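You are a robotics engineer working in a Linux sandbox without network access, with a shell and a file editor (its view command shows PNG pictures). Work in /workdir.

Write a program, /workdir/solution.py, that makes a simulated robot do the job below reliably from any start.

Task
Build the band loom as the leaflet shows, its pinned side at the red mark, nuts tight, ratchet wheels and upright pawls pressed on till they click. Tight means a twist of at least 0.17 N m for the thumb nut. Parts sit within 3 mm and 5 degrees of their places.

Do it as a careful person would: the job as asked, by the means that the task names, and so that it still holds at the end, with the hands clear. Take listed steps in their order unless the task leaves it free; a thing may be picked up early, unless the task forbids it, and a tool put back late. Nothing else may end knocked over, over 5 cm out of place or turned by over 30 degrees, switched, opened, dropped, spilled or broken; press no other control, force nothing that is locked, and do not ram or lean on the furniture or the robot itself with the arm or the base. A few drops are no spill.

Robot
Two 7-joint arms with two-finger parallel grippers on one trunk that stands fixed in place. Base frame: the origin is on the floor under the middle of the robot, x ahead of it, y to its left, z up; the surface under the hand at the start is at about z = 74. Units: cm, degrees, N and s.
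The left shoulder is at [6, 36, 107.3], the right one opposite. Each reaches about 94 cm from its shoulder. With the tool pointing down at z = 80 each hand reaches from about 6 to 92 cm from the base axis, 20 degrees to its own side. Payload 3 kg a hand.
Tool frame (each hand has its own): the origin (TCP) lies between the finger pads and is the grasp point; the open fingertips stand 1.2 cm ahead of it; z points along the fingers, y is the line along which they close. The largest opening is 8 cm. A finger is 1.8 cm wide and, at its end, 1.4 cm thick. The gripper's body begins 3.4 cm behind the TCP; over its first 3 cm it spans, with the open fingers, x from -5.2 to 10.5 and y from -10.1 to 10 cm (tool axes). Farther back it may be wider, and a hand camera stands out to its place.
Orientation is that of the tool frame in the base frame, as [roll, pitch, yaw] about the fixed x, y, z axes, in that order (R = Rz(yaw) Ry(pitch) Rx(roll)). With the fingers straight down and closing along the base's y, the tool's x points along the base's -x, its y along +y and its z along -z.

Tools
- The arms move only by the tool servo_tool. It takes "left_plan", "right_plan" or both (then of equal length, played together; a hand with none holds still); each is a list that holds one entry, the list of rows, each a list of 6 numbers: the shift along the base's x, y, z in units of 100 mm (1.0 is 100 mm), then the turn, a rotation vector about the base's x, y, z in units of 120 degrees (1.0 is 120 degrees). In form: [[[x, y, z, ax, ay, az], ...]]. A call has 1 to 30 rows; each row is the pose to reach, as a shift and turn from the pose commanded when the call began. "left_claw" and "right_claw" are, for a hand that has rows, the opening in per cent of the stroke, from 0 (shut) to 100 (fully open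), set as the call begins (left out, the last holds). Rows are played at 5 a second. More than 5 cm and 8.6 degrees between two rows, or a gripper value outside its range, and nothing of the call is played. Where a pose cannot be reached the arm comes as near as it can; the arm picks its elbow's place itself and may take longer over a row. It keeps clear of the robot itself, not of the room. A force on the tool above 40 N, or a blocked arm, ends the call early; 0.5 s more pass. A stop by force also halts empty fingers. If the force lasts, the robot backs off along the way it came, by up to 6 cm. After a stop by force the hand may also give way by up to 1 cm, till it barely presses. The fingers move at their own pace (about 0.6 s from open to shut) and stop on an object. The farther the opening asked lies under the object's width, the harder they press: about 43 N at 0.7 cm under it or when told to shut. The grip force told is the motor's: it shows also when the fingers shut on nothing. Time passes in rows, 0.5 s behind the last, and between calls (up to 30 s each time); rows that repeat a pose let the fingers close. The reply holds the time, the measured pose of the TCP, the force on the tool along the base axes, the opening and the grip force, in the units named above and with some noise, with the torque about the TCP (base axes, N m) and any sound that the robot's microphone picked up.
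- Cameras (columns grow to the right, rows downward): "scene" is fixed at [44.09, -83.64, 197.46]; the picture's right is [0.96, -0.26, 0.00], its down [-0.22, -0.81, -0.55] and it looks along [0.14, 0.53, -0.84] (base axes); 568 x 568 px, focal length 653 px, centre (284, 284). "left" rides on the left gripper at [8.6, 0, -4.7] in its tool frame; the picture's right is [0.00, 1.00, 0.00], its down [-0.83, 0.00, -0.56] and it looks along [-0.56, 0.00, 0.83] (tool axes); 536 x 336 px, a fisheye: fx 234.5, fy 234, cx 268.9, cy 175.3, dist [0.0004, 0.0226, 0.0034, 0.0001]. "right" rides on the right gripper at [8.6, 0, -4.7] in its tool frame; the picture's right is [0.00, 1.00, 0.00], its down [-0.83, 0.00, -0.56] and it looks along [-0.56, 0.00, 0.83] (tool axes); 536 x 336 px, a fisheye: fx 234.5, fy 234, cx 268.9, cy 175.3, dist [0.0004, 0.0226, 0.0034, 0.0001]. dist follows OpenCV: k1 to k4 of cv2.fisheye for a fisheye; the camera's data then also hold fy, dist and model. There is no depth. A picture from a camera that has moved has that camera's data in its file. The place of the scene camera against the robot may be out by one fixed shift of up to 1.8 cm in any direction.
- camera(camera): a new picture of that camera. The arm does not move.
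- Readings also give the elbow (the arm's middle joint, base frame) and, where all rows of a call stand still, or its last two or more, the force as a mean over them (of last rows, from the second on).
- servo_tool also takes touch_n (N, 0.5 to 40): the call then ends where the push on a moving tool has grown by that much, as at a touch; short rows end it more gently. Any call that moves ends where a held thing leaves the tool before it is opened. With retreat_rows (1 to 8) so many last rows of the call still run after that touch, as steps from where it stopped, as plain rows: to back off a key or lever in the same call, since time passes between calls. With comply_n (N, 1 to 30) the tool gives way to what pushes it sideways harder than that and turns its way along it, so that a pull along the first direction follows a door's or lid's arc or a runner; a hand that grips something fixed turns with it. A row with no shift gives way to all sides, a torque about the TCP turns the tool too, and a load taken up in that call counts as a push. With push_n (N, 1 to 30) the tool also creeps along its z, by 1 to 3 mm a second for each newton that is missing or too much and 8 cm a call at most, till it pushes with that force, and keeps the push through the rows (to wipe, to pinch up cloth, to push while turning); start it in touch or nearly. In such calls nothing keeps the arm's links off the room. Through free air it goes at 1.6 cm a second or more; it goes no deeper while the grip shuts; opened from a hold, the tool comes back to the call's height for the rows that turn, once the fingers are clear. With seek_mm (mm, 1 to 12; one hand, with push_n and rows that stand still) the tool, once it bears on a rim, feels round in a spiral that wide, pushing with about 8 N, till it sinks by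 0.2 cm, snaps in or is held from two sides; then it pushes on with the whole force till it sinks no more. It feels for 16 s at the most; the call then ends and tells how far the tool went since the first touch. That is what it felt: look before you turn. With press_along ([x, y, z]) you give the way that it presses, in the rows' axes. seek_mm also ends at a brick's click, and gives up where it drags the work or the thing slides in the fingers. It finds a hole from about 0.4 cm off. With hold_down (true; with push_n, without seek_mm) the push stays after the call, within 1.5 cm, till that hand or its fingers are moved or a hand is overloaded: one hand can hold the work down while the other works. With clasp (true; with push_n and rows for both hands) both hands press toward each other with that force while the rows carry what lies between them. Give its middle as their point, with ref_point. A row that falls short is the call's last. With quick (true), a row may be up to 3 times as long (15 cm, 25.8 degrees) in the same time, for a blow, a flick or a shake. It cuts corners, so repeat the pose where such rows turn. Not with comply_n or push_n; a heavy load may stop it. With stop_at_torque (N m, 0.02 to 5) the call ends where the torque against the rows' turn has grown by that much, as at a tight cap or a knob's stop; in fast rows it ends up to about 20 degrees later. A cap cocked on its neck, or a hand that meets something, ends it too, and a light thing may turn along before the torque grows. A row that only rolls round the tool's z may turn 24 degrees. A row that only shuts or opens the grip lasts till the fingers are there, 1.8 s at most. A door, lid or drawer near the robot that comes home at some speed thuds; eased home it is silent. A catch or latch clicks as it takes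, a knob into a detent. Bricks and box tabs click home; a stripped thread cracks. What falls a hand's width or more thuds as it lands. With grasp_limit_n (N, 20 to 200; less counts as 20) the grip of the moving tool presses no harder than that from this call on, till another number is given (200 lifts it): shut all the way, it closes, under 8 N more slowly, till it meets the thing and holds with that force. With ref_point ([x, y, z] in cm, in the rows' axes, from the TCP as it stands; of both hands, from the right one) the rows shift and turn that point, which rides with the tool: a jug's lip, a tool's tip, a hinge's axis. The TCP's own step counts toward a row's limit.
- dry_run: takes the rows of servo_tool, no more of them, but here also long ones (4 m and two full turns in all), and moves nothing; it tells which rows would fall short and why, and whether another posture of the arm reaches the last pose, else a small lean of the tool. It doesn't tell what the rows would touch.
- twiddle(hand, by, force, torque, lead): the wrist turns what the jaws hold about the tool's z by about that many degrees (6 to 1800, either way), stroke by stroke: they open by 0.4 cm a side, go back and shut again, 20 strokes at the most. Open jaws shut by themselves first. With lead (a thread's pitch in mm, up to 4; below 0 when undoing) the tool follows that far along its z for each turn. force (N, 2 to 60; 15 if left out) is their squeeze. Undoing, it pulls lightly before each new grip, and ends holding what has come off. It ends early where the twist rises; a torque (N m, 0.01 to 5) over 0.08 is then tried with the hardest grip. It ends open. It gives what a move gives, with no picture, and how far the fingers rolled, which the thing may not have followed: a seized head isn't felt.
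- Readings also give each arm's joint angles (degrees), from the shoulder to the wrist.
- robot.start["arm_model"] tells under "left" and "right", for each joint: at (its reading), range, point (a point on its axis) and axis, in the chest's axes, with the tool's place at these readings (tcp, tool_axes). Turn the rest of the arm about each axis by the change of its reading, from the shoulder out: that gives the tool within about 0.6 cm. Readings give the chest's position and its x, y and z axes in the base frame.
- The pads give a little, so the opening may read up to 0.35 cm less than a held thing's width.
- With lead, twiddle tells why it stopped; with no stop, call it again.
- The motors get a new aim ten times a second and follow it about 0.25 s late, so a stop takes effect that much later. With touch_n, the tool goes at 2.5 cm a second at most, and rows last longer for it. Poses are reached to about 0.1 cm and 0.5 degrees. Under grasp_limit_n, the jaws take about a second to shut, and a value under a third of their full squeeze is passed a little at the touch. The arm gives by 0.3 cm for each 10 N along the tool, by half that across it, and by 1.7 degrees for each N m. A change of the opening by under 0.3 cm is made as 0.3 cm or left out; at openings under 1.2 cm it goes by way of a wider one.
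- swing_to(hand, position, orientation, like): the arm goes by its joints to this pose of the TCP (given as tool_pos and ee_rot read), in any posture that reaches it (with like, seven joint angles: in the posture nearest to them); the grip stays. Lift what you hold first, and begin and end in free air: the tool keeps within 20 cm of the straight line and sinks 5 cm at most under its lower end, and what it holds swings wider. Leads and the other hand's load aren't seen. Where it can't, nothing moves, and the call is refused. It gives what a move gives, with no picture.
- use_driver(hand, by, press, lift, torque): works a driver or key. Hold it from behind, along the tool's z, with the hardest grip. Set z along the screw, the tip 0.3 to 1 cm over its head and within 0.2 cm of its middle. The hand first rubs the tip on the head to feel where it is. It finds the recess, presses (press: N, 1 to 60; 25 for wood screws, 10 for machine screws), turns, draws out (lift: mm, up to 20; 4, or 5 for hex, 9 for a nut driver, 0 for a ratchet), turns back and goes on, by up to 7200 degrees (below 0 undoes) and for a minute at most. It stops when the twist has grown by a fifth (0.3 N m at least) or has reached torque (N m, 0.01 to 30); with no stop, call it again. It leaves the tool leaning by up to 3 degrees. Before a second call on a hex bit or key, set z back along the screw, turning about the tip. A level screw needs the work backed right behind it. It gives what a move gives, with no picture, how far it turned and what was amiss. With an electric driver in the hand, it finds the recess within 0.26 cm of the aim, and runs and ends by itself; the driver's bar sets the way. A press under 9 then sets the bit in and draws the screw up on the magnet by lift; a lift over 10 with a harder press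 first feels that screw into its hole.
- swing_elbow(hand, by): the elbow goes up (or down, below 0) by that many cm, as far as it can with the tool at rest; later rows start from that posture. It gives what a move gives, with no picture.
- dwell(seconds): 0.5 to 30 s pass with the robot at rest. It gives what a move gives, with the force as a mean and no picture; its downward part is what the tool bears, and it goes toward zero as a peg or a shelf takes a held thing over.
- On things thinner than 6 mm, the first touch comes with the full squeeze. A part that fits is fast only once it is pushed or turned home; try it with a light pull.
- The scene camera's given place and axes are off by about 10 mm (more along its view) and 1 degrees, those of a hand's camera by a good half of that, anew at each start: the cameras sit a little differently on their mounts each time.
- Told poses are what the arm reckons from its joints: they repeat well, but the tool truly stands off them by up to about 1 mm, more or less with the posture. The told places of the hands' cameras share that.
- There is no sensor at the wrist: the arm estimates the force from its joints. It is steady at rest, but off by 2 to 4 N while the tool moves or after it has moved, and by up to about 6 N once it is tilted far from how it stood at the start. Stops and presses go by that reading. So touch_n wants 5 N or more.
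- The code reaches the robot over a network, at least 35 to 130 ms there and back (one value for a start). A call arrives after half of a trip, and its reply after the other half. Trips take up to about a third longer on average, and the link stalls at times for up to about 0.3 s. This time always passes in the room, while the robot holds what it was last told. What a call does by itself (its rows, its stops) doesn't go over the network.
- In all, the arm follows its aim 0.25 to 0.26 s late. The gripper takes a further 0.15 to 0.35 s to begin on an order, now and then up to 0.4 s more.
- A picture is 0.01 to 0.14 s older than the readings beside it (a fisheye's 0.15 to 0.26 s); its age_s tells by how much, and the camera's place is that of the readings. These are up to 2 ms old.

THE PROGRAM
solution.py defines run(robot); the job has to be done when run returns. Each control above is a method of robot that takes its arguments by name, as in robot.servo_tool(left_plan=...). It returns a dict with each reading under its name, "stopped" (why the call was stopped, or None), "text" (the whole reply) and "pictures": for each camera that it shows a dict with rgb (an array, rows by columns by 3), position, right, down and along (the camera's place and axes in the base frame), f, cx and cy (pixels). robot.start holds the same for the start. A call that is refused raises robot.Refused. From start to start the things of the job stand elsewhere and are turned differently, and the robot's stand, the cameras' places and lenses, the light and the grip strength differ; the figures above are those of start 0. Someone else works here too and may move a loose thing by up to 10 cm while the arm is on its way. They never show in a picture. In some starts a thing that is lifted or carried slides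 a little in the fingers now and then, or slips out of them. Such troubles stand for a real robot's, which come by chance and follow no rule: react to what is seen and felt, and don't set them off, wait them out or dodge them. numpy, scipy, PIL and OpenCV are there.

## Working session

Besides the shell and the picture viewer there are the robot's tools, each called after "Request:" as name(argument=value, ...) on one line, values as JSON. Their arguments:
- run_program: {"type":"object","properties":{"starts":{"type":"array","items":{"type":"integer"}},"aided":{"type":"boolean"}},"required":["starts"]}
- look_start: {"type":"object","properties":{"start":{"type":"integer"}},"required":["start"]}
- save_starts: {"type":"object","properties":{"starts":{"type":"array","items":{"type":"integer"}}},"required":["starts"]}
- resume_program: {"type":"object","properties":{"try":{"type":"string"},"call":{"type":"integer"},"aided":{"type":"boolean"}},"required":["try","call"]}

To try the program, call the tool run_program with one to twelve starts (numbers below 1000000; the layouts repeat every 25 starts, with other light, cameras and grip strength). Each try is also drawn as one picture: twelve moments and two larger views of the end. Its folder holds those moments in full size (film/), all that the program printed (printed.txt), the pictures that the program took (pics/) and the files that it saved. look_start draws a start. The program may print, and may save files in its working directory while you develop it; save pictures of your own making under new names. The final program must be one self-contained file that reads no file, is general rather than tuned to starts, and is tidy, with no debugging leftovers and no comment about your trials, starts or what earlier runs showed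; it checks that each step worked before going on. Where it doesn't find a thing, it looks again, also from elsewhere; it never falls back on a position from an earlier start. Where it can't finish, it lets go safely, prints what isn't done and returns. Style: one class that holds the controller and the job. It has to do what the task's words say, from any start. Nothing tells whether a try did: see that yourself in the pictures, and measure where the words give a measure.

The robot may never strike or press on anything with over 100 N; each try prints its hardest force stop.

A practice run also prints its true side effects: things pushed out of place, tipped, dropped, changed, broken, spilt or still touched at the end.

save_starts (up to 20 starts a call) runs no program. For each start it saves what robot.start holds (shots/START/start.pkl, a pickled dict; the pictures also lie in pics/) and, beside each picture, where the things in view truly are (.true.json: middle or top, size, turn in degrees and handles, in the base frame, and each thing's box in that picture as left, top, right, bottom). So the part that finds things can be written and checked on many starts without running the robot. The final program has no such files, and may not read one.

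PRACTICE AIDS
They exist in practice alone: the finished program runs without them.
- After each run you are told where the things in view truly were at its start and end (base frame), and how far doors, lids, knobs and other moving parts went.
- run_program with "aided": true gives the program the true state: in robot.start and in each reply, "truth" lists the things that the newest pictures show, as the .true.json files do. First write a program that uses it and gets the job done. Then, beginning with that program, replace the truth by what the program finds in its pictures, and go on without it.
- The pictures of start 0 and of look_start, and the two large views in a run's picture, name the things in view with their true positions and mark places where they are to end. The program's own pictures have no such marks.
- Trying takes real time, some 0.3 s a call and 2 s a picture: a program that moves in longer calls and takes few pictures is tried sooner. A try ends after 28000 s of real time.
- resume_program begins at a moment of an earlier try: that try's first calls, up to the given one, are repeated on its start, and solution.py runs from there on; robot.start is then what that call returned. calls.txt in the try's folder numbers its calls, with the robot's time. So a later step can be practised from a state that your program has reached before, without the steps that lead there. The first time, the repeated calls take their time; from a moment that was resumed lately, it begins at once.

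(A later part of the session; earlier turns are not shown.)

```bash
cd /workdir && sed -n 360,700p src/h_builder.py
```

```text
        load = self.load[hand]
        self.travel(hand, moved(goal, 2 * UP) @ inverse(load.held))
        self.refit_load(hand, [self.look(hand)])
        self.go(hand, moved(goal, 1.5 * UP) @ inverse(load.held))
        self.go(hand, moved(goal, -0.2 * UP) @ inverse(load.held), 0.25, touch_n=6)
        self.let_go(hand)
        load.part.pose, load.part.astray = goal, False

    def drag(self, part):
        """With shut fingers on its top, draws a part away from what leaves no room to take it."""
        plan = plan_drag(part, self.things, self.table)
        if plan is None:
            raise RuntimeError("the %s is out of reach" % part.kind)
        hand, tool, way = plan
        self.park(OTHER[hand])
        self.travel(hand, moved(tool, 2 * UP), 0.01)
        self.go(hand, moved(tool, -0.6 * UP), 0.25, touch_n=6)
        self.go(hand, moved(self.aim[hand], way), 0.5, push_n=6, press_along=[0, 0, -1])
        self.go(hand, moved(self.aim[hand], 5 * UP), 1.5, **self.claws(OPEN, hand))
        self.find_part(part)

    def fetch(self, parts, goals, hands=HANDS):
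        """Takes one of some parts, first of all one that has gone astray, in a grip that serves at one of some goals.
        Gives the hand and that goal."""
        for _ in range(8):
            near = np.array([self.base.pose[0, 3] + 8, self.base.pose[1, 3] / 2])
            plans = [(plan_carry(part, goals, self.things, free_places(part, self.things, self.table, near), hands), part) for part in parts]
            plan, part = min(plans, key=lambda pair: (pair[0] is None, not pair[1].astray, pair[0] and pair[0].cost))
            if plan is None:
                self.drag(part)
            elif self.pick(part, plan.first or plan):
                if plan.first:
                    self.take_over(part, plan)
                if any(plan.goal is goal for goal in goals):
                    return plan.take.hand, plan.goal
                self.set_down(plan.take.hand, plan.goal)
        raise RuntimeError("no %s could be taken" % parts[0].kind)

    # ------------------------------------------------------------ the building site

    def slide_base(self, path):
        """Draws the base along the first part of a path, with each hand on a stud."""
        leg, grips_ = plan_slide(path, [thing for thing in self.things if thing is not self.base])
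        if not leg:
            raise RuntimeError("the base cannot be drawn to the table's edge")
        for hand in HANDS:
            self.park(hand)
        for hand in HANDS:
            self.travel(hand, self.base.pose @ grips_[hand] @ shift(z=-HOVER), 2.5)
        if not self.refit([self.look(hand) for hand in HANDS], self.base):
            return self.find_again("right", self.base)
        self.play({hand: stretch_of(hand, self.aim[hand], self.base.pose @ grips_[hand], 0.8) for hand in HANDS}, touch_n=9)
        self.set_fingers(0, *HANDS)
        leg = slide_of(self.base.pose, leg[1]) + leg[2:]
        self.play({hand: [pose @ grips_[hand] for pose in leg] for hand in HANDS}, rest=1)
        self.base.pose = min(leg, key=lambda pose: sum(np.abs(gap(pose @ grips_[hand], self.tool(hand))).sum() for hand in HANDS))
        self.set_fingers(2.5, *HANDS)
        self.play({hand: stretch_of(hand, self.aim[hand], self.aim[hand] @ shift(z=-HOVER), 1.5) for hand in HANDS}, rest=2)
        if not self.refit([self.look(hand) for hand in HANDS], self.base):
            self.find_again("right", self.base)

    def prepare_site(self):
        """Brings the base to the table's edge, red mark to the front, where both hands can work all round it."""
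        for _ in range(12):
            path = plan_site(self.base, self.things, self.table)
            if (np.abs(gap(self.base.pose, path[-1])) < (0.6, 2.5, 9, 9, 9, 2)).all():
                return
            loose = [thing for thing in self.things if thing.kind in WIDTH and thing.rack is None]
            in_way = [thing for thing in loose if min(footprint_room(self.base, pose, cloud([thing])) for pose in path) < 2.9]
            if not in_way:
                self.slide_base(path)
                continue
            thing, ghosts = in_way[0], [new_thing("base", pose) for pose in path[::-3]]
            places = free_places(thing, self.things + ghosts, self.table, (68, 70) if thing.kind == "rail" else thing.pose[:2, 3], 4.5)
            self.set_down(*self.fetch([thing], list(islice(places, 10))))
        raise RuntimeError("the base does not come to the table's edge")

    # ------------------------------------------------------------ seating parts

    def hover(self, hand, seat):
        """Brings the held part before its seat."""
        load = self.load[hand]
        goal = self.base.pose @ seat @ shift(z=ENTRY[load.part.kind] + 1.0) @ inverse(load.held)
        if np.linalg.norm(gap(self.aim[hand], goal)[:3]) > 3:
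            self.travel(hand, goal)

    def sight(self, hand, seat):
        """Brings the held part before its seat and measures where both are. From there a rail hides its studs,
        so with a rail the loom is measured from high over its middle."""
        load = self.load[hand]
        if load.part.kind == "rail":
            self.travel(hand, within_reach(hand, self.base.pose @ shift(z=20) @ inverse(load.held)))
        else:
            self.hover(hand, seat)
        views = [self.look(hand)]
        self.refit_load(hand, views)
        self.refit_loom(views)
        if load.part.kind == "rail":
            self.hover(hand, seat)
            self.refit_load(hand, [self.look(hand)])

    def press(self, hand, way, spiral, force):
        """Feels round for a seat and pushes the held part in. Where the other hand holds the loom, both give a little."""
        holder = self.tool(OTHER[hand])
        self.play({hand: [self.aim[hand]] * 3}, seek_mm=spiral, push_n=force, press_along=way.tolist())
        given = gap(holder, self.tool(OTHER[hand]))[:3] * (1, 1, 0)
        put_at(self.group(self.base), moved(self.base.pose, given))
        self.aim[OTHER[hand]] = moved(self.aim[OTHER[hand]], given)

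    def insert(self, hand, seat, clicks=False):
        """Leads the held part into its seat, feeling round for it if need be, till it is home and, if it is to, has clicked."""
        load = self.load[hand]
        part, entry = load.part, ENTRY[load.part.kind]

        def home():
            return (inverse(self.base.pose @ seat) @ part.pose)[2, 3] < (0.6 if clicks else 0.3) and (self.clicked or not clicks)

        for spiral in (3, 4, 6):
            self.sight(hand, seat)
            goal = self.base.pose @ seat
            way, others = -goal[:3, 2], cloud([thing for thing in self.things if thing is not part])
            if load.slid and (part.kind == "rail" or hold_cost(hand, part, goal, inverse(load.held), others) == np.inf):
                raise RuntimeError("the %s has slid in the fingers" % part.kind)
            self.line_up(hand, goal @ shift(z=entry + 0.4), way)
            start, self.clicked = self.aim[hand], False
            self.go(hand, moved(start, way * (entry + 0.55)), 0.25, touch_n=7)
            for _ in range(1 + clicks):
                if not home():
                    self.press(hand, way, spiral, 30 if clicks else 8)
            if home():
                return
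            self.go(hand, moved(start, -0.6 * way), 0.5, rest=2)
        raise RuntimeError("the %s did not go home" % part.kind)

    def loose(self, kind):
        return [thing for thing in self.things if thing.kind == kind and thing.rack is not self.base]

    def leave_seated(self, hand, seat, back=HOVER):
        """Lets go of a part that is in its seat, and gives the part."""
        part = self.load[hand].part
        part.rack, part.pose, part.astray = self.base, self.base.pose @ seat, False
        self.let_go(hand, back)
        return part

    def sits(self, views, part):
        """Whether a seated part is seen in its seat."""
        seat = inverse(self.base.pose) @ part.pose
        self.refit_loom(views)
        found = fit(views, self.things, [[part]], (0.15, 0.15, 0.15, 2, 2, 3), (0.1, 0.1, 0.1, 0.5, 0.5, 2))[0]
        off, part.pose = gap(np.eye(4), inverse(self.base.pose @ seat) @ part.pose), self.base.pose @ seat
        return found.share > 0.4 and (np.abs(off[:5]) < (0.6, 0.6, 0.6, 5, 5)).all()

    def confirm(self, hand, part):
        """Looks again from two sides at a part that was not seen in its seat. If it isn't there, it is lost."""
        self.park(OTHER[hand])
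        if not any(self.sits([self.view_of(hand, part.pose[:3, 3], side, 94)], part) for side in (0, 90)):
            part.rack, part.lost = None, True
            raise RuntimeError("the %s is not in its seat" % part.kind)

    def set_in(self, kind, seat):
        hand, _ = self.fetch(self.loose(kind), [self.base.pose @ seat])
        self.insert(hand, seat)
        part = self.leave_seated(hand, seat)
        if not self.sits([self.look(hand)], part):
            self.confirm(hand, part)

    # ------------------------------------------------------------ nuts

    def take_nut(self, seat):
        """Shuts the nearer hand on the nut that is on a stud. Gives the hand and the nut."""
        centre = (self.base.pose @ seat)[:3, 3]
        nut = min((thing for thing in self.things if thing.kind == "nut"), key=lambda thing: np.linalg.norm(thing.pose[:3, 3] - centre))
        hand = nearer_hand(centre)
        self.park(OTHER[hand])
        hold = inverse(nut.pose) @ over_nut(hand, nut, SPIN_RANGE[hand][1] - 20)
        if not self.grasp(nut, Record(hand=hand, hold=hold, width=WIDTH["nut"])):
            raise RuntimeError("a nut could not be taken to turn it")
        return hand, nut

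    def nut_height(self, nut):
        return (inverse(self.base.pose) @ nut.pose)[2, 3] - RAIL_TOP

    def roll_over(self, hand, nut, spin, **options):
        """Rolls the hand over a nut till its last joint stands at an angle."""
        first = arm_of(hand, self.aim[hand]).spin
        rolls = np.linspace(first, spin, int(abs(spin - first) / 23) + 2)
        return self.play({hand: [over_nut(hand, nut, roll) for roll in rolls]}, **options)

    def wind_back(self, hand, nut, spin):
        """Opens the fingers and rolls them round a nut."""
        self.set_fingers(WIDTH["nut"] + GAPE, hand)
        if not self.roll_over(hand, nut, spin, rest=1):
            raise RuntimeError("the hand cannot turn round a nut")

    def turn_nut(self, hand, nut, angle):
        """Turns a nut clockwise in one stroke. Tells whether no twist stopped that."""
        high = SPIN_RANGE[hand][1] - 20
        if arm_of(hand, self.aim[hand]).spin < high - 10:
            self.wind_back(hand, nut, high)
        if self.width(hand) > WIDTH["nut"] + 0.3:
            self.set_fingers(0, hand)
        if abs(self.width(hand) - WIDTH["nut"]) > 0.3:
            raise RuntimeError("the fingers missed a nut")
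        free = self.roll_over(hand, nut, high - angle, stop_at_torque=0.3)
        nut.pose = nut.pose @ shift(z=-min(self.nut_height(nut), PITCH * (high - arm_of(hand, self.tool(hand)).spin) / 360))
        return free

    def run_down(self, kind, seat):
        """Runs a nut nearly down. Tightened alone, it would lever up the rail's other end."""
        hand, nut = self.take_nut(seat)
        for _ in range(16):
            angle = (self.nut_height(nut) - SNUG_NUT) / PITCH * 360
            if angle < 60:
                return self.let_go(hand)
            self.turn_nut(hand, nut, min(angle, STROKE))
        raise RuntimeError("a nut does not run down")

    def tighten(self, kind, seat):
        """Turns a nut on till the wrist, turning slowly, feels the twist asked for."""
        hand, nut = self.take_nut(seat)
        for _ in range(8):
            if self.nut_height(nut) < 0.01:
                self.wind_back(hand, nut, np.mean(SPIN_RANGE[hand]))
                self.note(self.robot.twiddle(hand=hand, by=45, force=50, torque=TIGHT))
                self.aim[hand] = self.tool(hand)
                if "torque asked" in (self.readings["stopped"] or ""):
                    return self.let_go(hand)
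            if not (self.turn_nut(hand, nut, STROKE) and self.turn_nut(hand, nut, STROKE)):
                nut.pose = nut.pose @ shift(z=-self.nut_height(nut))
        raise RuntimeError("a nut does not come tight")

    # ------------------------------------------------------------ wheels and pawls

    def press_on(self, kind, seat):
        """One hand presses a part on from the front, while the other holds the loom by the rail behind it."""
        rail = max((thing for thing in self.things if thing.kind == "rail"), key=lambda thing: thing.pose[0, 3])
        backing = plan_backing(rail, self.base.pose @ seat, self.things)
        hand, _ = self.fetch(self.loose(kind), [self.base.pose @ seat], [OTHER[holder] for holder in backing])
        holder = OTHER[hand]
        self.park(hand)
        self.swing(hand, AHEAD[hand], AHEAD_POSTURE)
        self.hover(hand, seat)
        if not self.grasp(rail, backing[holder]):
            raise RuntimeError("the loom could not be held")
        self.insert(hand, seat, clicks=True)
        part = self.leave_seated(hand, seat, 3.0)
        self.let_go(holder)
        sits = self.sits([self.look(side) for side in HANDS], part)
        self.clear_hands()
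        if not sits:
            self.confirm(hand, part)

    # ------------------------------------------------------------ the whole job

    def put_away(self, hand):
        """Stands the held part on a free place where it can be taken anew, or else lays it back where it came from."""
        load = self.load[hand]
        part, grip = load.part, Record(width=self.width(hand), gape=GAPE)
        points = cloud([thing for thing in self.things if thing is not part])
        for rest in free_places(part, self.things, self.table, self.base.pose[:2, 3] + (10, 0), 3.5):
            for _, likeness in likenesses(part.kind):
                if (hold_cost(hand, part, rest @ likeness, inverse(load.held), points, grip) < 2.5
                        and any(hold.cost < 2.5 for hold in holds(part, rest, points, choices_for(part.kind)).values())):
                    self.set_down(hand, rest @ likeness)
                    part.pose = rest
                    return
        self.set_down(hand, load.origin)
        part.lost = True

    def clear_hands(self):
        """Empties the hands and takes them out of the way, from wherever they are."""
        for hand in sorted(HANDS, key=lambda side: not points_ahead(self.aim[side])):
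            if points_ahead(self.aim[hand]):
                self.go(hand, self.aim[hand] @ shift(z=-2.5), 0.5)
            elif not self.load[hand] and self.aim[hand][2, 3] < 95:
                self.let_go(hand)
                self.go(hand, within_reach(hand, moved(self.aim[hand], max(0.0, 96 - self.aim[hand][2, 3]) * UP)))
        for hand in sorted(HANDS, key=lambda side: (points_ahead(self.aim[side]), bool(self.load[side]))):
            if points_ahead(self.aim[hand]):
                self.travel(hand, AHEAD[hand])
            if points_ahead(self.aim[hand]) or np.abs(self.readings[hand + "_joint angles"][:5:2]).max() > 88:
                self.swing(hand, PARKING[hand], DOWN_POSTURE)
            if self.load[hand]:
                self.put_away(hand)
            self.park(hand)

    def recover(self):
        """After a mishap: clears the hands, looks for what is lost and looks at the loom."""
        self.clear_hands()
        for part in self.things:
            if part.lost:
                self.find_part(part)
        self.find_again("right", self.base, moved_away=False)

    def succeeds(self, action, *arguments):
        try:
            action(*arguments)
        except (RuntimeError, self.robot.Refused) as mishap:
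            print("Mishap: %s." % mishap)
            return False
        return True

    def attempt(self, *task):
        """Does one task, trying again after mishaps. Tells whether it is done."""
        return self.succeeds(*task) or any(self.succeeds(self.recover) and self.succeeds(*task) for _ in range(5))

    def assemble(self, action, kind, seat):
        """Does one of the leaflet's steps. If an earlier attempt has left a part in the seat, that is only checked."""
        work = {"set in": self.set_in, "run down": self.run_down, "tighten": self.tighten, "press on": self.press_on}[action]
        seated = [thing for thing in self.group(self.base) if thing.kind == kind and np.allclose(thing.pose, self.base.pose @ seat, atol=0.01)]
        if seated and action in ("set in", "press on"):
            self.confirm(nearer_hand(seated[0].pose[:3, 3]), seated[0])
        else:
            work(kind, seat)

    def build(self):
        left = list(STEPS)
        if self.succeeds(self.survey) and self.attempt(self.prepare_site):
            while left and self.attempt(self.assemble, *left[0]):
                left.pop(0)
        if not self.succeeds(self.clear_hands):
            self.succeeds(self.clear_hands)
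        print("Not done: %s." % ", ".join("%s %s" % step[:2] for step in left) if left else "The loom is built.")


def run(robot):
    LoomBuilder(robot).build()
```

```bash
cd /workdir && cat src/c_camera.py src/d_fit.py
```

```text
# ---------------------------------------------------------------- cameras

def to_pixels(view, local):
    """The pixels of points given in the camera's own axes."""
    if view.dist is None:
        scale = 1 / np.maximum(local[..., 2], 1e-3)
    else:
        across = np.maximum(np.hypot(local[..., 0], local[..., 1]), 1e-9)
        angle = np.arctan2(across, local[..., 2])
        scale = angle * np.polyval(np.append(view.dist[::-1], 1), angle ** 2) / across
    return local[..., :2] * scale[..., None] * view.focus + view.centre


def to_rays(view, pixels):
    """Unit rays, in the camera's own axes, through pixels."""
    flat = (np.asarray(pixels, float) - view.centre) / view.focus
    if view.dist is None:
        return unit(np.concatenate([flat, np.ones(flat.shape[:-1] + (1,))], -1))
    bent = np.maximum(np.linalg.norm(flat, axis=-1, keepdims=True), 1e-9)
    angle = bent
    for _ in range(6):
        angle = bent / np.polyval(np.append(view.dist[::-1], 1), angle ** 2)
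    return np.concatenate([flat / bent * np.sin(angle), np.cos(angle)], -1)


def eye(view):
    """The pose of the camera that took a view."""
    return view.tool @ view.mount.pose


def project(view, points):
    return to_pixels(view, carry(inverse(eye(view)), points))


def on_level(view, pixels, height):
    """Where the rays through pixels meet a level plane."""
    camera = eye(view)
    way = to_rays(view, pixels) @ camera[:3, :3].T
    return camera[:3, 3] + way * ((height - camera[2, 3]) / np.minimum(way[..., 2:], -1e-3))


def sample(image, pixels, border=cv2.BORDER_REPLICATE):
    pixels = pixels.astype(np.float32)
    return cv2.remap(image, pixels[..., 0], pixels[..., 1], cv2.INTER_LINEAR, borderMode=border)


def in_picture(view, pixels, margin=4):
    rows, columns = view.rgb.shape[:2]
    inside = ((pixels > margin) & (pixels < (columns - 1 - margin, rows - 1 - margin))).all(-1)
    return inside if view.dist is None else inside & (np.linalg.norm(pixels - view.centre, axis=-1) < 262 - margin)


# ---------------------------------------------------------------- fitting shapes to pictures

REACH_PX, STEP_PX = 14.0, 0.5
MOUNT_SPREAD = (0.5, 0.5, 0.9, 0.5, 0.5, 0.5)
OFFSETS = np.arange(-REACH_PX, REACH_PX + STEP_PX / 2, STEP_PX)


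def outline(shape, camera):
    """The edge samples of a shape that face a camera at this place in the shape's frame."""
    found = [shape.edges]
    for k in shape.round:
        along = np.eye(3)[shape.axis[k]]
        flat = (camera - shape.middle[k]) * (1 - along)
        radius, distance = shape.half[k] @ (1 - along) / 2, np.linalg.norm(flat)
        if distance > 1.2 * radius:
            for side in (-1, 1):
                out = flat * radius / distance ** 2 + side * np.cross(along, flat / distance) * np.sqrt(1 - (radius / distance) ** 2)
                middle, half = shape.middle[k] + radius * out, shape.half[k] * along
                edge = line(middle - half, middle + half, flat, -flat, shape.pitch)
                edge[:, 2:] += 1e-3 * out
                found.append(edge[depth_in(shape, edge[:, 0] + 0.004 * out).min(1) > 0])
    edges = np.concatenate(found)
    return edges[(((camera - edges[:, :1]) * edges[:, 2:]).sum(2) > 0).any(1)]


def hidden(points, camera, things, own=None, grow=0.12):
    """Which points the things hide from a camera. A thing has a shape and a pose."""
    shut = np.zeros(len(points), bool)
    for thing in things:
        shape, back = thing.shape, inverse(thing.pose)
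        start = carry(back, camera)
        way = carry(back, points) - start
        bounds = Record(middle=(shape.low + shape.high)[None] / 2, half=(shape.high - shape.low)[None] / 2, axis=np.array([-1]))
        near = np.flatnonzero(~shut & (ray_hits(bounds, start, way, grow)[:, 0] < 1))
        if len(near):
            hit = ray_hits(shape, start, way[near], -0.003 if thing is own else grow).min(1)
            shut[near] = (1 - hit) * np.linalg.norm(way[near], axis=1) > (0.05 if thing is own else 4 * grow)
    return shut


def trace(view, things, thing, frame):
    """The visible edge samples of a thing in a view, how sharply the picture changes across each, and how
    they move with a step of the frame or of the camera."""
    shape, pose = thing.shape, thing.pose
    camera = eye(view)
    edges = outline(shape, carry(inverse(pose), camera[:3, 3]))
    to_camera = inverse(camera) @ pose
    pixels = to_pixels(view, carry(to_camera, edges[:, 0]))
    keep = in_picture(view, pixels)
    keep[keep] = ~hidden(carry(pose, edges[keep, 0]), camera[:3, 3], view.shades + things, thing)
    edges, pixels = edges[keep], pixels[keep]
    if len(edges) < 4:
        return None
    local = carry(to_camera, edges[:, 0])
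    slopes = np.stack([to_pixels(view, local + 1e-3 * axis) - pixels for axis in np.eye(3)], 2) / 1e-3
    along = np.einsum("nij,nj->ni", slopes, edges[:, 1] @ to_camera[:3, :3].T)
    span = np.linalg.norm(along, axis=1) * shape.pitch
    along = unit(along)
    normal = along[:, ::-1] * (1, -1)
    outward = np.einsum("nij,nj->ni", slopes, edges[:, 2:].sum(1) @ to_camera[:3, :3].T)
    normal *= np.where((outward * normal).sum(1) < 0, -1, 1)[:, None]
    weight = np.clip(span / 3, 0.05, 1)
    first, second = cKDTree(pixels).query_pairs(5, output_type="ndarray").T
    apart = np.abs(((pixels[first] - pixels[second]) * normal[first]).sum(1))
    crowded = (apart > 0.5) & (apart < 2.6) & (np.abs((normal[first] * normal[second]).sum(1)) > 0.96)
    weight[np.concatenate([first[crowded], second[crowded]])] *= 0.15
    spots = pixels[:, None] + OFFSETS[:, None] * normal[:, None]
    colour = sum(sample(view.image, spots + side * along[:, None]) for side in (-1, 0, 1)) / 3
    change = np.zeros(colour.shape[:2])
    change[:, 1:-1] = np.linalg.norm(colour[:, 2:] - colour[:, :-2], axis=2)
    pull = np.einsum("ni,nij->nj", normal, slopes)
    to_frame = inverse(frame) @ camera
    own = pull @ to_frame[:3, :3].T
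    return Record(pixels=pixels, weight=weight, change=change, view=view,
                  by_thing=np.hstack([own, np.radians(np.cross(carry(to_frame, local), own))]),
                  by_camera=-np.hstack([pull, np.radians(np.cross(local, pull))]))


def nearest_edge(change, expected, window):
    """For each sample the offset of the best edge near the expected one, and how clear that edge is."""
    peak = np.zeros_like(change)
    peak[:, 1:-1] = change[:, 1:-1] * (change[:, 1:-1] >= change[:, :-2]) * (change[:, 1:-1] > change[:, 2:])
    merit = np.sqrt(peak) * np.maximum(0, 1 - ((OFFSETS - expected[:, None]) / window) ** 2)
    rows, best = np.arange(len(change)), np.clip(merit.argmax(1), 2, len(OFFSETS) - 3)
    before, top, after = (change[rows, best + k] for k in (-2, 0, 2))
    fine = np.clip((before - after) / np.minimum(before - 2 * top + after, -1e-6), -1, 1)
    return OFFSETS[best] + fine * STEP_PX, np.clip((top - 2.5) / 8, 0, 1) * (merit.max(1) > 0)


def search(change, weight, slope, spread, tries=1500):
    """The step of the unknowns, within about twice their spread, that lays the samples on the most edges."""
    chosen = np.random.default_rng(0).choice(len(weight), min(len(weight), 300), replace=False, p=weight / weight.sum())
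    change, slope = np.sqrt(change[chosen]).astype(np.float32), slope[chosen] * spread
    chance = np.random.default_rng(1)
    best, rows = np.zeros((1, len(spread))), np.arange(len(chosen))
    reach = np.sqrt((slope ** 2).sum(1).mean())
    for scale in (1.0, 0.4, 0.15):
        blur = np.clip(0.3 * reach * scale, 0.3, 2.0) / STEP_PX
        smooth = cv2.GaussianBlur(change, (2 * int(2 * blur) + 3, 1), blur)
        smooth -= smooth.mean(1, keepdims=True)
        smooth[:, [0, -1]] = 0
        pool = np.vstack([best, best[chance.integers(len(best), size=tries)] + scale * chance.normal(size=(tries, len(spread)))])
        index = np.clip(np.rint((pool @ slope.T + REACH_PX) / STEP_PX).astype(int), 0, len(OFFSETS) - 1)
        merit = smooth[rows, index].mean(1) - 0.004 * (pool ** 2).sum(1)
        best = pool[np.argsort(-merit)[:8]]
    return best[0] * spread


def settle(change, weight, slope, spread, offset, start, windows):
    """Robust least squares for a step of the unknowns. The prior lies at -offset with the given spread."""
    step = start
    for window in windows:
        found, clear = nearest_edge(change, slope @ step, window)
        for _ in range(3):
            miss = found - slope @ step
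            trust = weight * clear / (1 + (miss / (0.25 * window)) ** 2) ** 2 / 0.8 ** 2
            normal = slope.T @ (slope * trust[:, None]) + np.diag(spread ** -2.0)
            step = np.linalg.solve(normal, slope.T @ (trust * found) - offset / spread ** 2)
    return step, (np.abs(found - slope @ step) < 1.0) * clear, np.sqrt(np.diag(np.linalg.inv(normal)))


def fit(views, things, groups, spread, rough=None, mounts=()):
    """Moves each group of things, as one body, till its edges lie on those in the views. Spread tells how far
    off each group may be, rough how far to search for it first. Camera mounts that are given are corrected
    too; once no search is needed, the fingertips in the pictures help with that.
    Gives for each group the share of its edges that were found, their number and the doubt that is left."""
    spreads = np.concatenate([spread] * len(groups) + [MOUNT_SPREAD] * len(mounts))
    total = np.zeros(len(spreads))
    for stage, windows in enumerate([(6, 4), (4, 2.5), (2.5, 1.5)][0 if mounts or rough is not None else 1:]):
        traces = [(k, trace(view, things, thing, group[0].pose)) for k, group in enumerate(groups) for thing in group for view in views]
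        if mounts and rough is None:
            traces += [(-1, trace(view, [], view.shades[0], view.tool)) for view in views]
        traces = [(k, t) for k, t in traces if t is not None]
        if not traces:
            return [Record(share=0.0, support=0.0, doubt=np.array(spread)) for _ in groups]
        change, weight = np.vstack([t.change for _, t in traces]), np.concatenate([t.weight for _, t in traces])
        owner = np.concatenate([np.full(len(t.weight), k) for k, t in traces])
        slope = np.vstack([np.hstack([t.by_thing * (j == k) for j in range(len(groups))]
                                     + [t.by_camera * (t.view.mount is mount) for mount in mounts]) for k, t in traces])
        start = np.zeros(len(spreads))
        if stage == 0 and rough is not None:
            wide = np.concatenate([rough] * len(groups) + [MOUNT_SPREAD] * len(mounts))
            start = search(change, weight, slope, wide)
            total -= start
        step, met, doubt = settle(change, weight, slope, spreads, total, start, windows)
        total += step
        for group, own in zip(groups, step.reshape(-1, 6)):
            put_at(group, group[0].pose @ nudge(own))
        for mount, own in zip(mounts, step.reshape(-1, 6)[len(groups):]):
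            mount.pose = mount.pose @ nudge(own)
    return [Record(share=met @ (weight * (owner == k)) / max(weight @ (owner == k), 1e-6), support=met @ (weight * (owner == k)),
                   doubt=doubt[6 * k:6 * k + 6]) for k in range(len(groups))]


def best_fit(views, things, group, starts, spread, rough):
    """Fits a group from each of some poses, and keeps the fit that finds the most edges."""
    tries = []
    for start in starts:
        put_at(group, start)
        tries.append((fit(views, things, [group], spread, rough)[0], group[0].pose))
    found, pose = max(tries, key=lambda pair: pair[0].share)
    put_at(group, pose)
    return found
```

```bash
cd /workdir && cat src/e_find.py; cat dev_tail.py; cat mk.py; cat ik.py
```

```text
# ---------------------------------------------------------------- finding things by colour

# Means and spreads of log red/green, log blue/green and log brightness, all against the table's colour.
TINTS = {"table": ((0.0, 0.0, -0.1), (0.06, 0.06, 0.35)), "brown": ((0.41, -0.08, -0.15), (0.08, 0.07, 0.3)),
         "red": ((1.25, 0.1, 0.25), (0.3, 0.1, 0.35)), "orange": ((0.6, -0.24, 0.0), (0.09, 0.09, 0.35)),
         "blue": ((-0.45, 0.72, 0.05), (0.17, 0.17, 0.35)), "pale": ((0.29, -0.22, 0.3), (0.06, 0.08, 0.3)),
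         "teal": ((-0.5, 0.12, -0.4), (0.2, 0.07, 0.35)), "black": ((0.12, 0.1, -1.1), (0.09, 0.09, 0.3)),
         "grey": ((0.13, 0.1, 0.2), (0.05, 0.05, 0.35)), "brass": ((0.34, -0.78, 0.25), (0.12, 0.18, 0.45))}
CELL = 0.3
# The heights in its own frame at which each kind is looked for, and its main colour.
LOOKS = {"base": ((1.9,), "brown"), "pinned": ((8.2, 4.0), "pale"), "plain": ((8.2, 4.0), "pale"),
         "heddle": ((13.0, 4.0), "teal"), "board": ((4.6, 2.8), "orange"), "warp": ((0.5,), "red"), "cloth": ((0.5,), "blue"),
         "roller": ((0.2,), "orange"), "rail": ((1.0,), "brown"), "wheel": ((0.6,), "black"), "pawl": ((0.9,), "red"),
         "nut": ((0.9,), "brass"), "panel rack": ((), "grey"), "board rack": ((2.1,), "grey"), "cradle": ((3.2,), "grey")}
# The turn about the upright after which a kind looks the same again.
PERIOD = {"board": 180, "heddle": 180, "roller": 180, "rail": 180, "wheel": 22.5, "nut": 15}
ROLLING = ("roller", "warp", "cloth")
# How far off a thing that stands on the table may be, and how far to search for it; the same for one that lies anyhow.
FLAT, ROUGH = (1, 1, 0.05, 0.1, 0.1, 3), (0.4, 0.4, 0.01, 0.01, 0.01, 2)
ADRIFT, ADRIFT_ROUGH = (0.4, 0.4, 0.4, 8, 8, 8), (0.25, 0.25, 0.25, 3, 3, 3)
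# What stands in each rack, and where.
RACKED = {"panel rack": [("pinned", lying(0, -3, 0, 1.8)), ("plain", lying(0, 3, 180, 1.8))],
          "board rack": [("heddle", lying(4.9, 0, 0, 0.4)), ("board", lying(-0.05, 0, 0, 0.4)), ("board", lying(-4.7, 0, 0, 0.4))],
          "cradle": [("warp", lying(-8.3, 0, 0, 2.95)), ("cloth", lying(-2.3, 0, 0, 2.95)),
                     ("roller", lying(3.7, 0, 0, 2.95)), ("roller", lying(8.7, 0, 0, 2.95))]}


def level_grid(box, height, cell=CELL):
    x, y = np.meshgrid(np.arange(box[0], box[1], cell), np.arange(box[2], box[3], cell))
    return np.stack([x, y, np.full_like(x, height)], -1)


def table_colour(views):
    colours = []
    for view in views:
        pixels = project(view, level_grid((58, 95, -65, 65), TABLE, 1.0))
        colours.append(sample(view.image, pixels)[in_picture(view, pixels)] + 1)
    colours = np.concatenate(colours)
    green = colours[:, 1] / colours[:, 0]
    return np.median(colours[(green > np.percentile(green, 50)) & (green < np.percentile(green, 90))], axis=0)


def tints(view):
    """For each named colour, how likely each pixel is to show it."""
    if not hasattr(view, "tints"):
        log = np.log((cv2.GaussianBlur(view.image, (3, 3), 0.7) + 1) / view.mount.table)
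        traits = np.stack([log[..., 0] - log[..., 1], log[..., 2] - log[..., 1], log.max(2)], -1)
        odds = {name: (1 + (((traits - mean) / spread) ** 2).sum(2) / 6) ** -4 for name, (mean, spread) in TINTS.items()}
        total = sum(odds.values()) + 0.003
        view.tints = {name: (value / total).astype(np.float32) for name, value in odds.items()}
    return view.tints


def unexplained(view, things):
    """A mask of the pixels that show none of the things."""
    rows, columns = view.rgb.shape[:2]
    pixels = np.stack(np.meshgrid(np.arange(1, columns, 3), np.arange(1, rows, 3)), -1)
    camera = eye(view)
    far = carry(camera, 150 * to_rays(view, pixels.reshape(-1, 2)))
    free = in_picture(view, pixels) & ~hidden(far, camera[:3, 3], view.shades + things).reshape(pixels.shape[:2])
    return cv2.resize(free.astype(np.float32), (columns, rows))


def plan_of(views, masks, grid, stuffs):
    """For each colour, how well the views agree that it is found at the points of a grid."""
    sums, total = dict.fromkeys(stuffs, 0.0), 0.1
    for view, mask in zip(views, masks):
        pixels = project(view, grid)
        weight = sample(mask, pixels, cv2.BORDER_CONSTANT) * np.minimum(1, 35 / np.linalg.norm(grid - eye(view)[:3, 3], axis=2)) ** 3
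        total = total + weight
        for stuff in stuffs:
            sums[stuff] = sums[stuff] + weight * sample(tints(view)[stuff], pixels)
    return {stuff: (value / total).astype(np.float32) for stuff, value in sums.items()}


def stencil(thing, offset, height, patch):
    """For each colour, the weights that a level cut through a thing gives to a patch of the plan."""
    depth = depth_in(thing.shape, carry(inverse(offset), patch.reshape(-1, 3)) * (1, 1, 0) + (0, 0, height))
    inside, stuff = depth.min(1).reshape(patch.shape[:2]) < 0.02, thing.shape.stuff[depth.argmin(1)].reshape(patch.shape[:2])
    away = cv2.distanceTransform((~inside).astype(np.uint8), cv2.DIST_L2, 3) * CELL
    cuts = {s: inside & (stuff == s) for s in TINTS if (inside & (stuff == s)).sum() > 8}
    weights = {s: cut / cut.sum() / len(cuts) for s, cut in cuts.items()}
    ring = (away > 0.4) & (away < 1.3)
    weights[LOOKS[thing.kind][1]] -= 0.6 * ring / ring.sum()
    return weights


def likeliest(views, others, group, box):
    """The merit and the pose of the place in a box where the colours of a group show best, its first thing
    standing upright at the height it has now. What the other things explain is left out."""
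    level = group[0].pose[2, 3]
    offsets = [inverse(group[0].pose) @ thing.pose for thing in group]
    size = max(np.hypot(*carry(offset, thing.shape.skin)[:, :2].T).max() for thing, offset in zip(group, offsets))
    size = np.ceil((size + 1.3) / CELL) * CELL
    patch = level_grid((-size, size + CELL / 2, -size, size + CELL / 2), 0.0)
    masks = [unexplained(view, others) for view in views]
    layers = []
    for thing, offset in zip(group, offsets):
        for height in LOOKS[thing.kind][0]:
            weights = stencil(thing, offset, height, patch)
            grid = level_grid(box, level + offset[2, 3] + height)
            layers.append([(plan, weights[stuff]) for stuff, plan in plan_of(views, masks, grid, weights).items()])
    best = (-1.0, group[0].pose)
    for yaw in np.arange(0, PERIOD.get(group[0].kind, 360), np.clip(45 / size, 2.5, 10)):
        twist = cv2.getRotationMatrix2D((len(patch) // 2,) * 2, -float(yaw), 1)
        merit = sum(cv2.filter2D(plan, -1, cv2.warpAffine(weights, twist, patch.shape[:2]), borderType=cv2.BORDER_CONSTANT)
                    for layer in layers for plan, weights in layer) / len(layers)
        if merit.max() > best[0]:
            best = (float(merit.max()), lying(*grid.reshape(-1, 3)[merit.argmax(), :2], yaw, level))
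    return best


def inner_points(shape):
    """Points just under a shape's skin, and the colour of each."""
    owner = depth_in(shape, shape.skin).argmin(1)
    return shape.skin + np.clip(shape.middle[owner] - shape.skin, -0.2, 0.2), shape.stuff[owner]


def solids_of(thing, stuff):
    """The thing without its solids of other colours."""
    shape, keep = thing.shape, thing.shape.stuff == stuff
    return Record(pose=thing.pose, shape=Record(middle=shape.middle[keep], half=shape.half[keep], axis=shape.axis[keep],
                                                low=shape.low, high=shape.high))


def evidence(views, others, stuff, box, cell):
    """How strongly the views speak for something new of one colour at each point of a grid over the table."""
    grid = np.stack([level_grid(box, height, cell) for height in TABLE + np.arange(cell / 2, 18, cell)])
    total = 0.0
    for view in views:
        new = cv2.erode(unexplained(view, [solids_of(thing, stuff) for thing in others if stuff in thing.shape.stuff]), np.ones((3, 3)))
        support = tints(view)[stuff] - 0.35
        image = np.maximum(support, 0) * new + 1.5 * np.minimum(support, 0) * unexplained(view, others)
        total = total + np.stack([sample(image, project(view, layer), cv2.BORDER_CONSTANT) for layer in grid])
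    return total / len(views), grid


def likeliest_pose(views, others, part, box):
    """The pose, in any attitude, in which a part's main colour shows best within a box."""
    chance, stuff, cell = np.random.default_rng(len(views)), LOOKS[part.kind][1], 0.3 if box[3] - box[2] < 70 else 0.45
    merit, grid = evidence(views, others, stuff, box, cell)
    odds = np.maximum(merit - 0.3 * merit.max(), 0).ravel().astype(float) ** 2 + 1e-12
    spots = grid.reshape(-1, 3)[chance.choice(len(odds), 12000, p=odds / odds.sum())]
    merit = np.pad(merit, 1, constant_values=-0.5)
    points, stuffs = inner_points(part.shape)
    points = chance.permutation(points[stuffs == stuff])[:120] - part.shape.centre
    levers = np.sqrt((points ** 2).sum(1).mean() - (points ** 2).mean(0))
    level = Rotation.from_euler("z", chance.uniform(0, 7, (len(spots), 1))) * Rotation.create_group("O")[chance.integers(24, size=len(spots))]
    turns = Rotation.concatenate([level[::2], Rotation.random(len(spots) // 2, 0)])
    places = spots - turns.apply(points[chance.integers(len(points), size=len(spots))])
    for scale in np.geomspace(0.15 * levers.max() + 0.5, 0.06, 16):
        cells = np.rint((points @ turns.inv().as_matrix() + places[:, None] - grid[0, 0, 0]) / cell + 1).astype(int)
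        x, y, z = np.clip(cells, 0, np.array(merit.shape[::-1]) - 1).T
        best = np.argsort(-merit[z, y, x].mean(0))[:int(8 + 80 * scale)]
        parents = np.concatenate([best, chance.choice(best, 3000)])
        noise = scale * chance.normal(size=(len(parents), 6)) * chance.random((len(parents), 1))
        noise[:len(best)] = 0
        turns, places = turns[parents] * Rotation.from_rotvec(noise[:, 3:] / levers), places[parents] + noise[:, :3]
    return shift(*places[0]) @ turn(*turns[0].as_rotvec(degrees=True)) @ shift(*-part.shape.centre)


def attitudes(part):
    """Poses in which a part fills about the space that it fills now, each with whether it lies flat on the table."""
    shape, found = part.shape, []
    space = cKDTree(carry(part.pose, shape.skin))
    for quarter, flat in product(Rotation.create_group("O").as_rotvec(degrees=True), (True, False)):
        pose = part.pose @ shift(*shape.centre) @ turn(*quarter)
        if flat:
            axis = np.abs(pose[2, :3]).argmax()
            tilt = Rotation.align_vectors([UP], [pose[:3, axis] * np.sign(pose[2, axis])])[0]
            pose = moved(pose, np.append(np.zeros(3), tilt.as_rotvec(degrees=True)))
        pose = pose @ shift(*-shape.centre)
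        pose = moved(pose, UP * flat * (TABLE - carry(pose, shape.skin)[:, 2].min()))
        if space.query(carry(pose, shape.skin))[0].mean() < 0.75:
            found.append((pose, flat))
    return found


def fit_fallen(views, things, part):
    """Fits a part that may lie in any attitude near its pose. Where in doubt, it lies flat and upright.
    Gives the share of its edges that were found."""
    tries = []
    for part.pose, flat in attitudes(part):
        group = [Record(shape=NO_SHAPE, pose=shift(*carry(part.pose, part.shape.centre))), part]
        found = fit(views, things, [group], *((FLAT, ROUGH) if flat else (ADRIFT, ADRIFT_ROUGH)))[0]
        merit = found.share + 0.5 * colour_share(views, things, part)[0] + 0.08 * flat + 0.05 * part.pose[2, 2]
        tries.append((merit, found.share, part.pose))
    _, share, part.pose = max(tries, key=lambda entry: entry[0])
    if part.kind in ROLLING:
        part.pose = part.pose @ turn(y=np.degrees(np.arctan2(part.pose[2, 0], part.pose[2, 2])))
    return share


def colour_share(views, things, thing):
    """How much of what the views should show of a thing has the thing's colours, and how many samples tell."""
    shape, inner, found = thing.shape, inner_points(thing.shape)[0], []
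    for view in views:
        camera, points = eye(view)[:3, 3], carry(thing.pose, inner)
        pixels = project(view, points)
        keep = in_picture(view, pixels) & ~hidden(points, camera, view.shades + [t for t in things if t is not thing])
        start = carry(inverse(thing.pose), camera)
        stuffs = shape.stuff[ray_hits(shape, start, inner - start).argmin(1)]
        for stuff in set(stuffs[keep]) & set(TINTS):
            found += list(sample(tints(view)[stuff], pixels[None, keep & (stuffs == stuff)])[0])
    return float(np.sum(found) / max(len(found), 1)), len(found)


def pins_seen(views, things, panel):
    """How much brass shows where a panel would have its pins."""
    points = carry(panel.pose, [(u, v, PIN_W - SLAB) for u in (-PIN_U, PIN_U) for v in (-1.2, -1.45, -1.7)])
    others = [thing for thing in things if thing is not panel] + [Record(shape=SHAPES["plain"], pose=panel.pose)]
    found = []
    for view in views:
        pixels = project(view, points)
        keep = in_picture(view, pixels) & ~hidden(points, eye(view)[:3, 3], others + view.shades, grow=0.05)
        found += list(sample(tints(view)["brass"], pixels[None])[0][keep])
    return np.sum(found) / max(len(found), 1)


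def table_plan(views, things):
    """The polygon round the table top, and the points in it where something stands that is no part of the job."""
    grid = level_grid((40, 100, -95, 95), TABLE, 0.5)
    agreed = plan_of(views, [unexplained(view, things) for view in views], grid, ["table"])["table"]
    bare, covered = (cv2.morphologyEx(mask.astype(np.uint8), cv2.MORPH_OPEN, np.ones((5, 5), np.uint8)) for mask in (agreed > 0.5, agreed < 0.2))
    _, labels, sizes, _ = cv2.connectedComponentsWithStats(bare)
    border = cv2.convexHull(grid[labels == 1 + sizes[1:, cv2.CC_STAT_AREA].argmax()][:, :2].astype(np.float32))
    points = grid[covered > 0][:, :2]
    strange = cKDTree(cloud(things)[:, :2]).query(points)[0] > 5
    return Record(outline=border, clutter=points[strange & [cv2.pointPolygonTest(border, tuple(point), True) > 1.5 for point in points]])


def new_thing(kind, pose, rack=None):
    """A thing of the job. Its rack is what it stands in and moves with; the base is the rack of seated parts.
    It is lost from a fall till it is found, and astray till it is taken up again."""
    return Record(kind=kind, shape=SHAPES[kind], pose=pose, rack=rack, lost=False, astray=False)


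def put_at(group, pose):
    """Moves a group of things as one body, so that the first has this pose."""
    change = pose @ np.linalg.inv(group[0].pose)
    for thing in group:
        thing.pose = change @ thing.pose


# ======== development harness
import pickle, time, os, traceback
DEV = Record(calls=0, t0=time.process_time(), n=0, saved=-1, quiet=False)
CONFIG = __CONFIG__
say = print
LOG = open('log.txt', 'w', buffering=1)


def print(*a):
    say(*a, file=LOG)
    if str(a[0]).startswith(('Mishap', 'Not done', 'The loom')):
        say('#%d' % DEV.calls, a[0][:110])
        if a[0].startswith('Mishap') and CONFIG.get('strict') and 'slipped' not in a[0]:
            raise SystemExit


class Counting:
    def __init__(self, robot):
        self._r, self.start, self.Refused = robot, robot.start, robot.Refused

    def __getattr__(self, name):
        def call(**k):
            DEV.calls += 1
            r = getattr(self._r, name)(**k)
            opts = {a: b for a, b in k.items() if not a.endswith('_plan')}
            if name not in ('camera', 'dwell') and (CONFIG.get('verbose') and opts or r.get('stopped') or name != 'servo_tool'):
                hs = [h for h in HANDS if h + '_plan' in k or k.get('hand') == h]
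                print('   #%d %s %s stop=%s %s' % (DEV.calls, name, opts, (r.get('stopped') or '-')[:CONFIG.get('text') and 400 or 70], ' '.join(
                    '%s p%s F%s w%.2f' % (h[0], r.get(h + '_tool_pos'), r.get(h + '_force'), r.get(h + '_width', 0)) for h in hs)))
            if name not in ('camera', 'dwell'):
                extra = [l for l in r.get('text', '').split('\n') if l.strip() and not l.strip().startswith(('left', 'right', 't:', 'chest'))]
                if extra and (CONFIG.get('text') or name != 'servo_tool' or 'push_n' in k or any(w in ' '.join(extra).lower() for w in ('sound', 'click', 'snap', 'heard', 'thud', 'short', 'crack'))):
                    print('   #%d TEXT %s' % (DEV.calls, ' | '.join(extra)[:500]))
            return r
        return call


def rnd(a, n=2):
    return np.round(np.asarray(a, float), n).tolist()


def draw(view, things, which, name):
    im = cv2.resize(np.ascontiguousarray(view.rgb[:, :, ::-1]), None, fx=2, fy=2, interpolation=cv2.INTER_CUBIC)
    for w in which:
        t = trace(view, things, w, w.pose)
        if t is not None:
            f, c = nearest_edge(t.change, np.zeros(len(t.weight)), 2.0)
            for p, ff, cc in zip(t.pixels, f, c):
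                cv2.circle(im, tuple(np.rint(((p + .5) * 2 - .5) * 16).astype(int)), 10, (0, 255, 0) if abs(ff) < .8 and cc > .3 else (255, 0, 255), -1, cv2.LINE_AA, 4)
    cv2.imwrite(name, im)


_fit, _colour_share, _best_fit, _fit_fallen = fit, colour_share, best_fit, fit_fallen


def name_of(g):
    return getattr(g[0], 'kind', None) or '(%s)' % g[1].kind


def slim(views):
    return [Record(**{k: x for k, x in v.__dict__.items() if k not in ('image', 'shades', 'tints')},
                   shades=[Record(pose=s.pose, shape=s.shape) for s in v.shades]) for v in views]


def fit(views, things, groups, spread, rough=None, mounts=()):
    before = [g[0].pose.copy() for g in groups]
    if len(views) < 5 and CONFIG.get('save') and DEV.saved != DEV.calls:
        DEV.saved = DEV.calls
        pickle.dump((slim(views), things, groups, spread, rough), open('fit_%03d_%d.pkl' % (DEV.calls, DEV.n), 'wb'))
    out = _fit(views, things, groups, spread, rough, mounts)
    if len(views) < 5 and not DEV.quiet:
        for g, b, o in zip(groups, before, out):
            print('   #%d fit%d %s share %.2f n%.0f step %s' % (DEV.calls, DEV.n, name_of(g), o.share, o.support, rnd(gap(np.eye(4), inverse(b) @ g[0].pose))))
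        if CONFIG.get('save'):
            for i, v in enumerate(views):
                draw(v, things, [t for g in groups for t in g if t.shape is not NO_SHAPE], 'fit_%03d_%d_%d.jpg' % (DEV.calls, DEV.n, i))
        DEV.n += 1
    return out


def best_fit(views, things, group, starts, spread, rough):
    DEV.quiet, before = True, group[0].pose.copy()
    o = _best_fit(views, things, group, starts, spread, rough)
    DEV.quiet, g = False, group
    print('   #%d best%d of %d %s share %.2f n%.0f step %s' % (DEV.calls, DEV.n, len(starts), name_of(g), o.share, o.support, rnd(gap(np.eye(4), inverse(before) @ g[0].pose))))
    if CONFIG.get('save') and len(views) < 5:
        for i, v in enumerate(views):
            draw(v, things, [t for t in g if t.shape is not NO_SHAPE], 'fit_%03d_%d_%d.jpg' % (DEV.calls, DEV.n, i))
    DEV.n += 1
    return o


def pose_text(pose):
    return '%s rpy %s' % (rnd(pose[:3, 3]), rnd(Rotation.from_matrix(pose[:3, :3]).as_euler('xyz', degrees=True), 1))


def fit_fallen(views, things, part):
    pickle.dump((slim(views), things, part), open('fallen_%03d.pkl' % DEV.calls, 'wb'))
    DEV.quiet, before = True, part.pose.copy()
    share = _fit_fallen(views, things, part)
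    DEV.quiet = False
    print('   #%d fallen %s share %.2f from %s to %s' % (DEV.calls, part.kind, share, pose_text(before), pose_text(part.pose)))
    for i, v in enumerate(views[-3:]):
        draw(v, things, [part], 'fallen_%03d_%d.jpg' % (DEV.calls, i))
    return share


def colour_share(views, things, thing):
    out = _colour_share(views, things, thing)
    if not DEV.quiet:
        print('   #%d colour %s %.2f n%d' % (DEV.calls, thing.kind, *out))
    return out


class Dev(LoomBuilder):
    def save(self, tag):
        state = {k: v for k, v in self.__dict__.items() if k != 'robot'}
        state['readings'] = {k: v for k, v in self.readings.items() if k != 'pictures'}
        pickle.dump((state, DEV.calls), open('ck_%s.pkl' % tag, 'wb'))
        print('== %s: call %d t=%.0f cpu=%.0f' % (tag, DEV.calls, self.readings['t'], time.process_time() - DEV.t0))
        if CONFIG.get('until') == tag:
            raise SystemExit

    def survey(self):
        if not self.things:
            super().survey()

    def prepare_site(self):
        if not hasattr(self, 'sited'):
            self.save('site')
            super().prepare_site()
            self.sited = 0

    def assemble(self, action, kind, seat):
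        k = [i for i, s in enumerate(STEPS) if s[2] is seat][0]
        if k >= self.sited:
            self.save('%02d' % k)
            print('   step', action, kind)
            super().assemble(action, kind, seat)
            self.sited = k + 1

    def find_again(self, hand, thing, **k):
        old = thing.pose.copy()
        print('   FIND AGAIN', thing.kind)
        super().find_again(hand, thing, **k)
        print('   found %s moved %s' % (thing.kind, rnd(gap(old, thing.pose), 1)))

    def find_part(self, part):
        print('   FIND PART', part.kind, pose_text(part.pose))
        super().find_part(part)

    def take_over(self, part, plan):
        print('   TAKE OVER', part.kind, pose_text(plan.first.goal))
        super().take_over(part, plan)

    def drag(self, part):
        print('   DRAG', part.kind)
        super().drag(part)

    def recover(self):
        self.save('rec%d' % DEV.calls)
        super().recover()

    def lose(self, hand):
        load = self.load[hand]
        print('   LOST %s at %s from %s' % (load.part.kind, rnd(load.part.pose[:3, 3], 1), rnd(load.origin[:3, 3], 1)))
        super().lose(hand)

    def sits(self, views, part):
        ok = super().sits(views, part)
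        print('   #%d sits %s %s' % (DEV.calls, part.kind, ok))
        return ok

    def refit_load(self, hand, views):
        old = self.load[hand].held
        super().refit_load(hand, views)
        step = gap(np.eye(4), self.load[hand].held @ inverse(old))
        print('   #%d held %s %s%s' % (DEV.calls, self.load[hand].part.kind, rnd(step), ' SLID' if self.load[hand].slid else ''))

    def pick(self, part, plan):
        t = part.pose @ plan.take.hold
        print('   pick %s %s at %s z%s w%.1f cost %.1f -> %s' % (part.kind, plan.take.hand, rnd(t[:3, 3], 1), rnd(t[:3, 2]), plan.take.width, plan.take.cost, rnd(plan.goal[:3, 3], 1)))
        return super().pick(part, plan)

    def close_on(self, part, take):
        ok = super().close_on(part, take)
        print('   #%d closed %s w%.2f' % (DEV.calls, ok, self.width(take.hand)))
        return ok

    def leave_seated(self, hand, seat, *a):
        p = self.load[hand].part
        print('   seated %s off %s' % (p.kind, rnd(gap(np.eye(4), inverse(self.base.pose @ seat) @ p.pose))))
        return super().leave_seated(hand, seat, *a)

    def line_up(self, hand, goal, way):
        n = DEV.calls
        super().line_up(hand, goal, way)
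        print('   #%d lined up in %d: miss %s' % (DEV.calls, DEV.calls - n, rnd(gap(self.load[hand].part.pose, goal), 3)))


def run(robot):
    robot = Counting(robot)
    if CONFIG.get('from'):
        b = Dev.__new__(Dev)
        state, DEV.calls = pickle.load(open('/workdir/runs/' + CONFIG['from'], 'rb'))
        b.__dict__.update(state)
        b.robot = robot
        if 'sited' in CONFIG:
            b.sited = int(CONFIG['sited'])
        if not hasattr(b.table, 'outline'):
            b.table = Record(outline=b.table, clutter=np.zeros((0, 2)))
        for t in b.things:
            t.shape = SHAPES[t.kind]
            t.lost, t.astray = getattr(t, 'lost', False), getattr(t, 'astray', False)
        b.clicked = False
    else:
        b = Dev(robot)
    try:
        if CONFIG.get('script'):
            exec(open('/workdir/' + CONFIG['script']).read(), globals() | {'b': b})
        else:
            b.build()
        b.save('end')
    except SystemExit:
        pass
    except Exception:
        print('FAILED')
        traceback.print_exc(limit=-6, file=LOG)
        say('FAILED', getattr(b, 'sited', None), traceback.format_exc().strip().split('\n')[-1][:200])
        b.save('fail')
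import glob,sys
src=''.join(open(f).read() for f in sorted(glob.glob('/workdir/src/*.py')))
if len(sys.argv)>1 and sys.argv[1]=='final': pass
else:
    cfg=dict(a.split('=') if '=' in a else (a,1) for a in sys.argv[1:])
    src+=open('/workdir/dev_tail.py').read().replace('__CONFIG__',repr(cfg))
compile(src,'solution.py','exec')
open('/workdir/solution.py','w').write(src)
import dev,pickle
globals().update(dev.lib('ab'))
from scipy.optimize import least_squares
st=pickle.load(open('shots/0/start.pkl','rb')); AM=st['arm_model']
def fk(h,q,pts=False):
    m=AM[h]; T=shift(0,0,107.3); P=[]; A=[]
    for a,p,d in zip(m['axis'],m['point'],np.array(q)-m['at']):
        a=unit(a); P.append(carry(T,p)); A.append(T[:3,:3]@a)
        T=T@shift(*p)@turn(*(a*d))@shift(*-np.array(p))
    t=np.eye(4); t[:3,:3]=Rotation.from_matrix(np.array(m['tool_axes']).T).as_matrix(); t[:3,3]=m['tcp']
    return (T@t,np.array(P),np.array(A)) if pts else T@t
def ik(h,T,q0,pull=True):
    lo,hi=np.array(AM[h]['range']).T; q=np.array(q0,float)
    for i in range(150):
        F,P,A=fk(h,q,True); e=gap(F,T); e[3:]*=.5
        J=np.vstack([np.radians(np.cross(A,F[:3,3]-P)).T,.5*A.T])
        Ji=J.T@np.linalg.inv(J@J.T+.002*np.eye(6))
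        x=(q-(lo+hi)/2)/((hi-lo)/2); g=-x**5*8*(i<120)
        d=Ji@e+(np.eye(7)-Ji@J)@g; d*=min(1,10/abs(d).max()); q=np.clip(q+d,lo,hi)
    F,P,A=fk(h,q,True)
    return q,np.linalg.norm(gap(F,T)),np.minimum(q-lo,hi-q).min(),P
if __name__=='__main__':
    rng=np.random.default_rng(0)
    for h,ys,z in (('right',(-26,-5,16),83.7),('left',(-23,-5,13),80.7)):
      for y in ys:
        for name,yaw,lean in (('up',180,-70),('up',180,-90),('down',0,50),('down',0,70)):
            T=pointing_down((54,y,z),yaw,lean); out=[]
            for k in range(8):
                q0=np.array(AM[h]['at'])+rng.normal(size=7)*(10,10,20,10,100,20,80)
                q,e,m,P=ik(h,T,q0)
                if e<.2 and not any(abs(q-o[1]).max()<30 for o in out): out.append((m,q,P))
            out.sort(key=lambda o:-o[0])
            print(h,y,name,lean,' | '.join('m%.0f q%s elb%s wr%s'%(m,q.round().astype(int).tolist(),P[3].round().astype(int).tolist(),P[4].round().astype(int).tolist()) for m,q,P in out[:2]))
```

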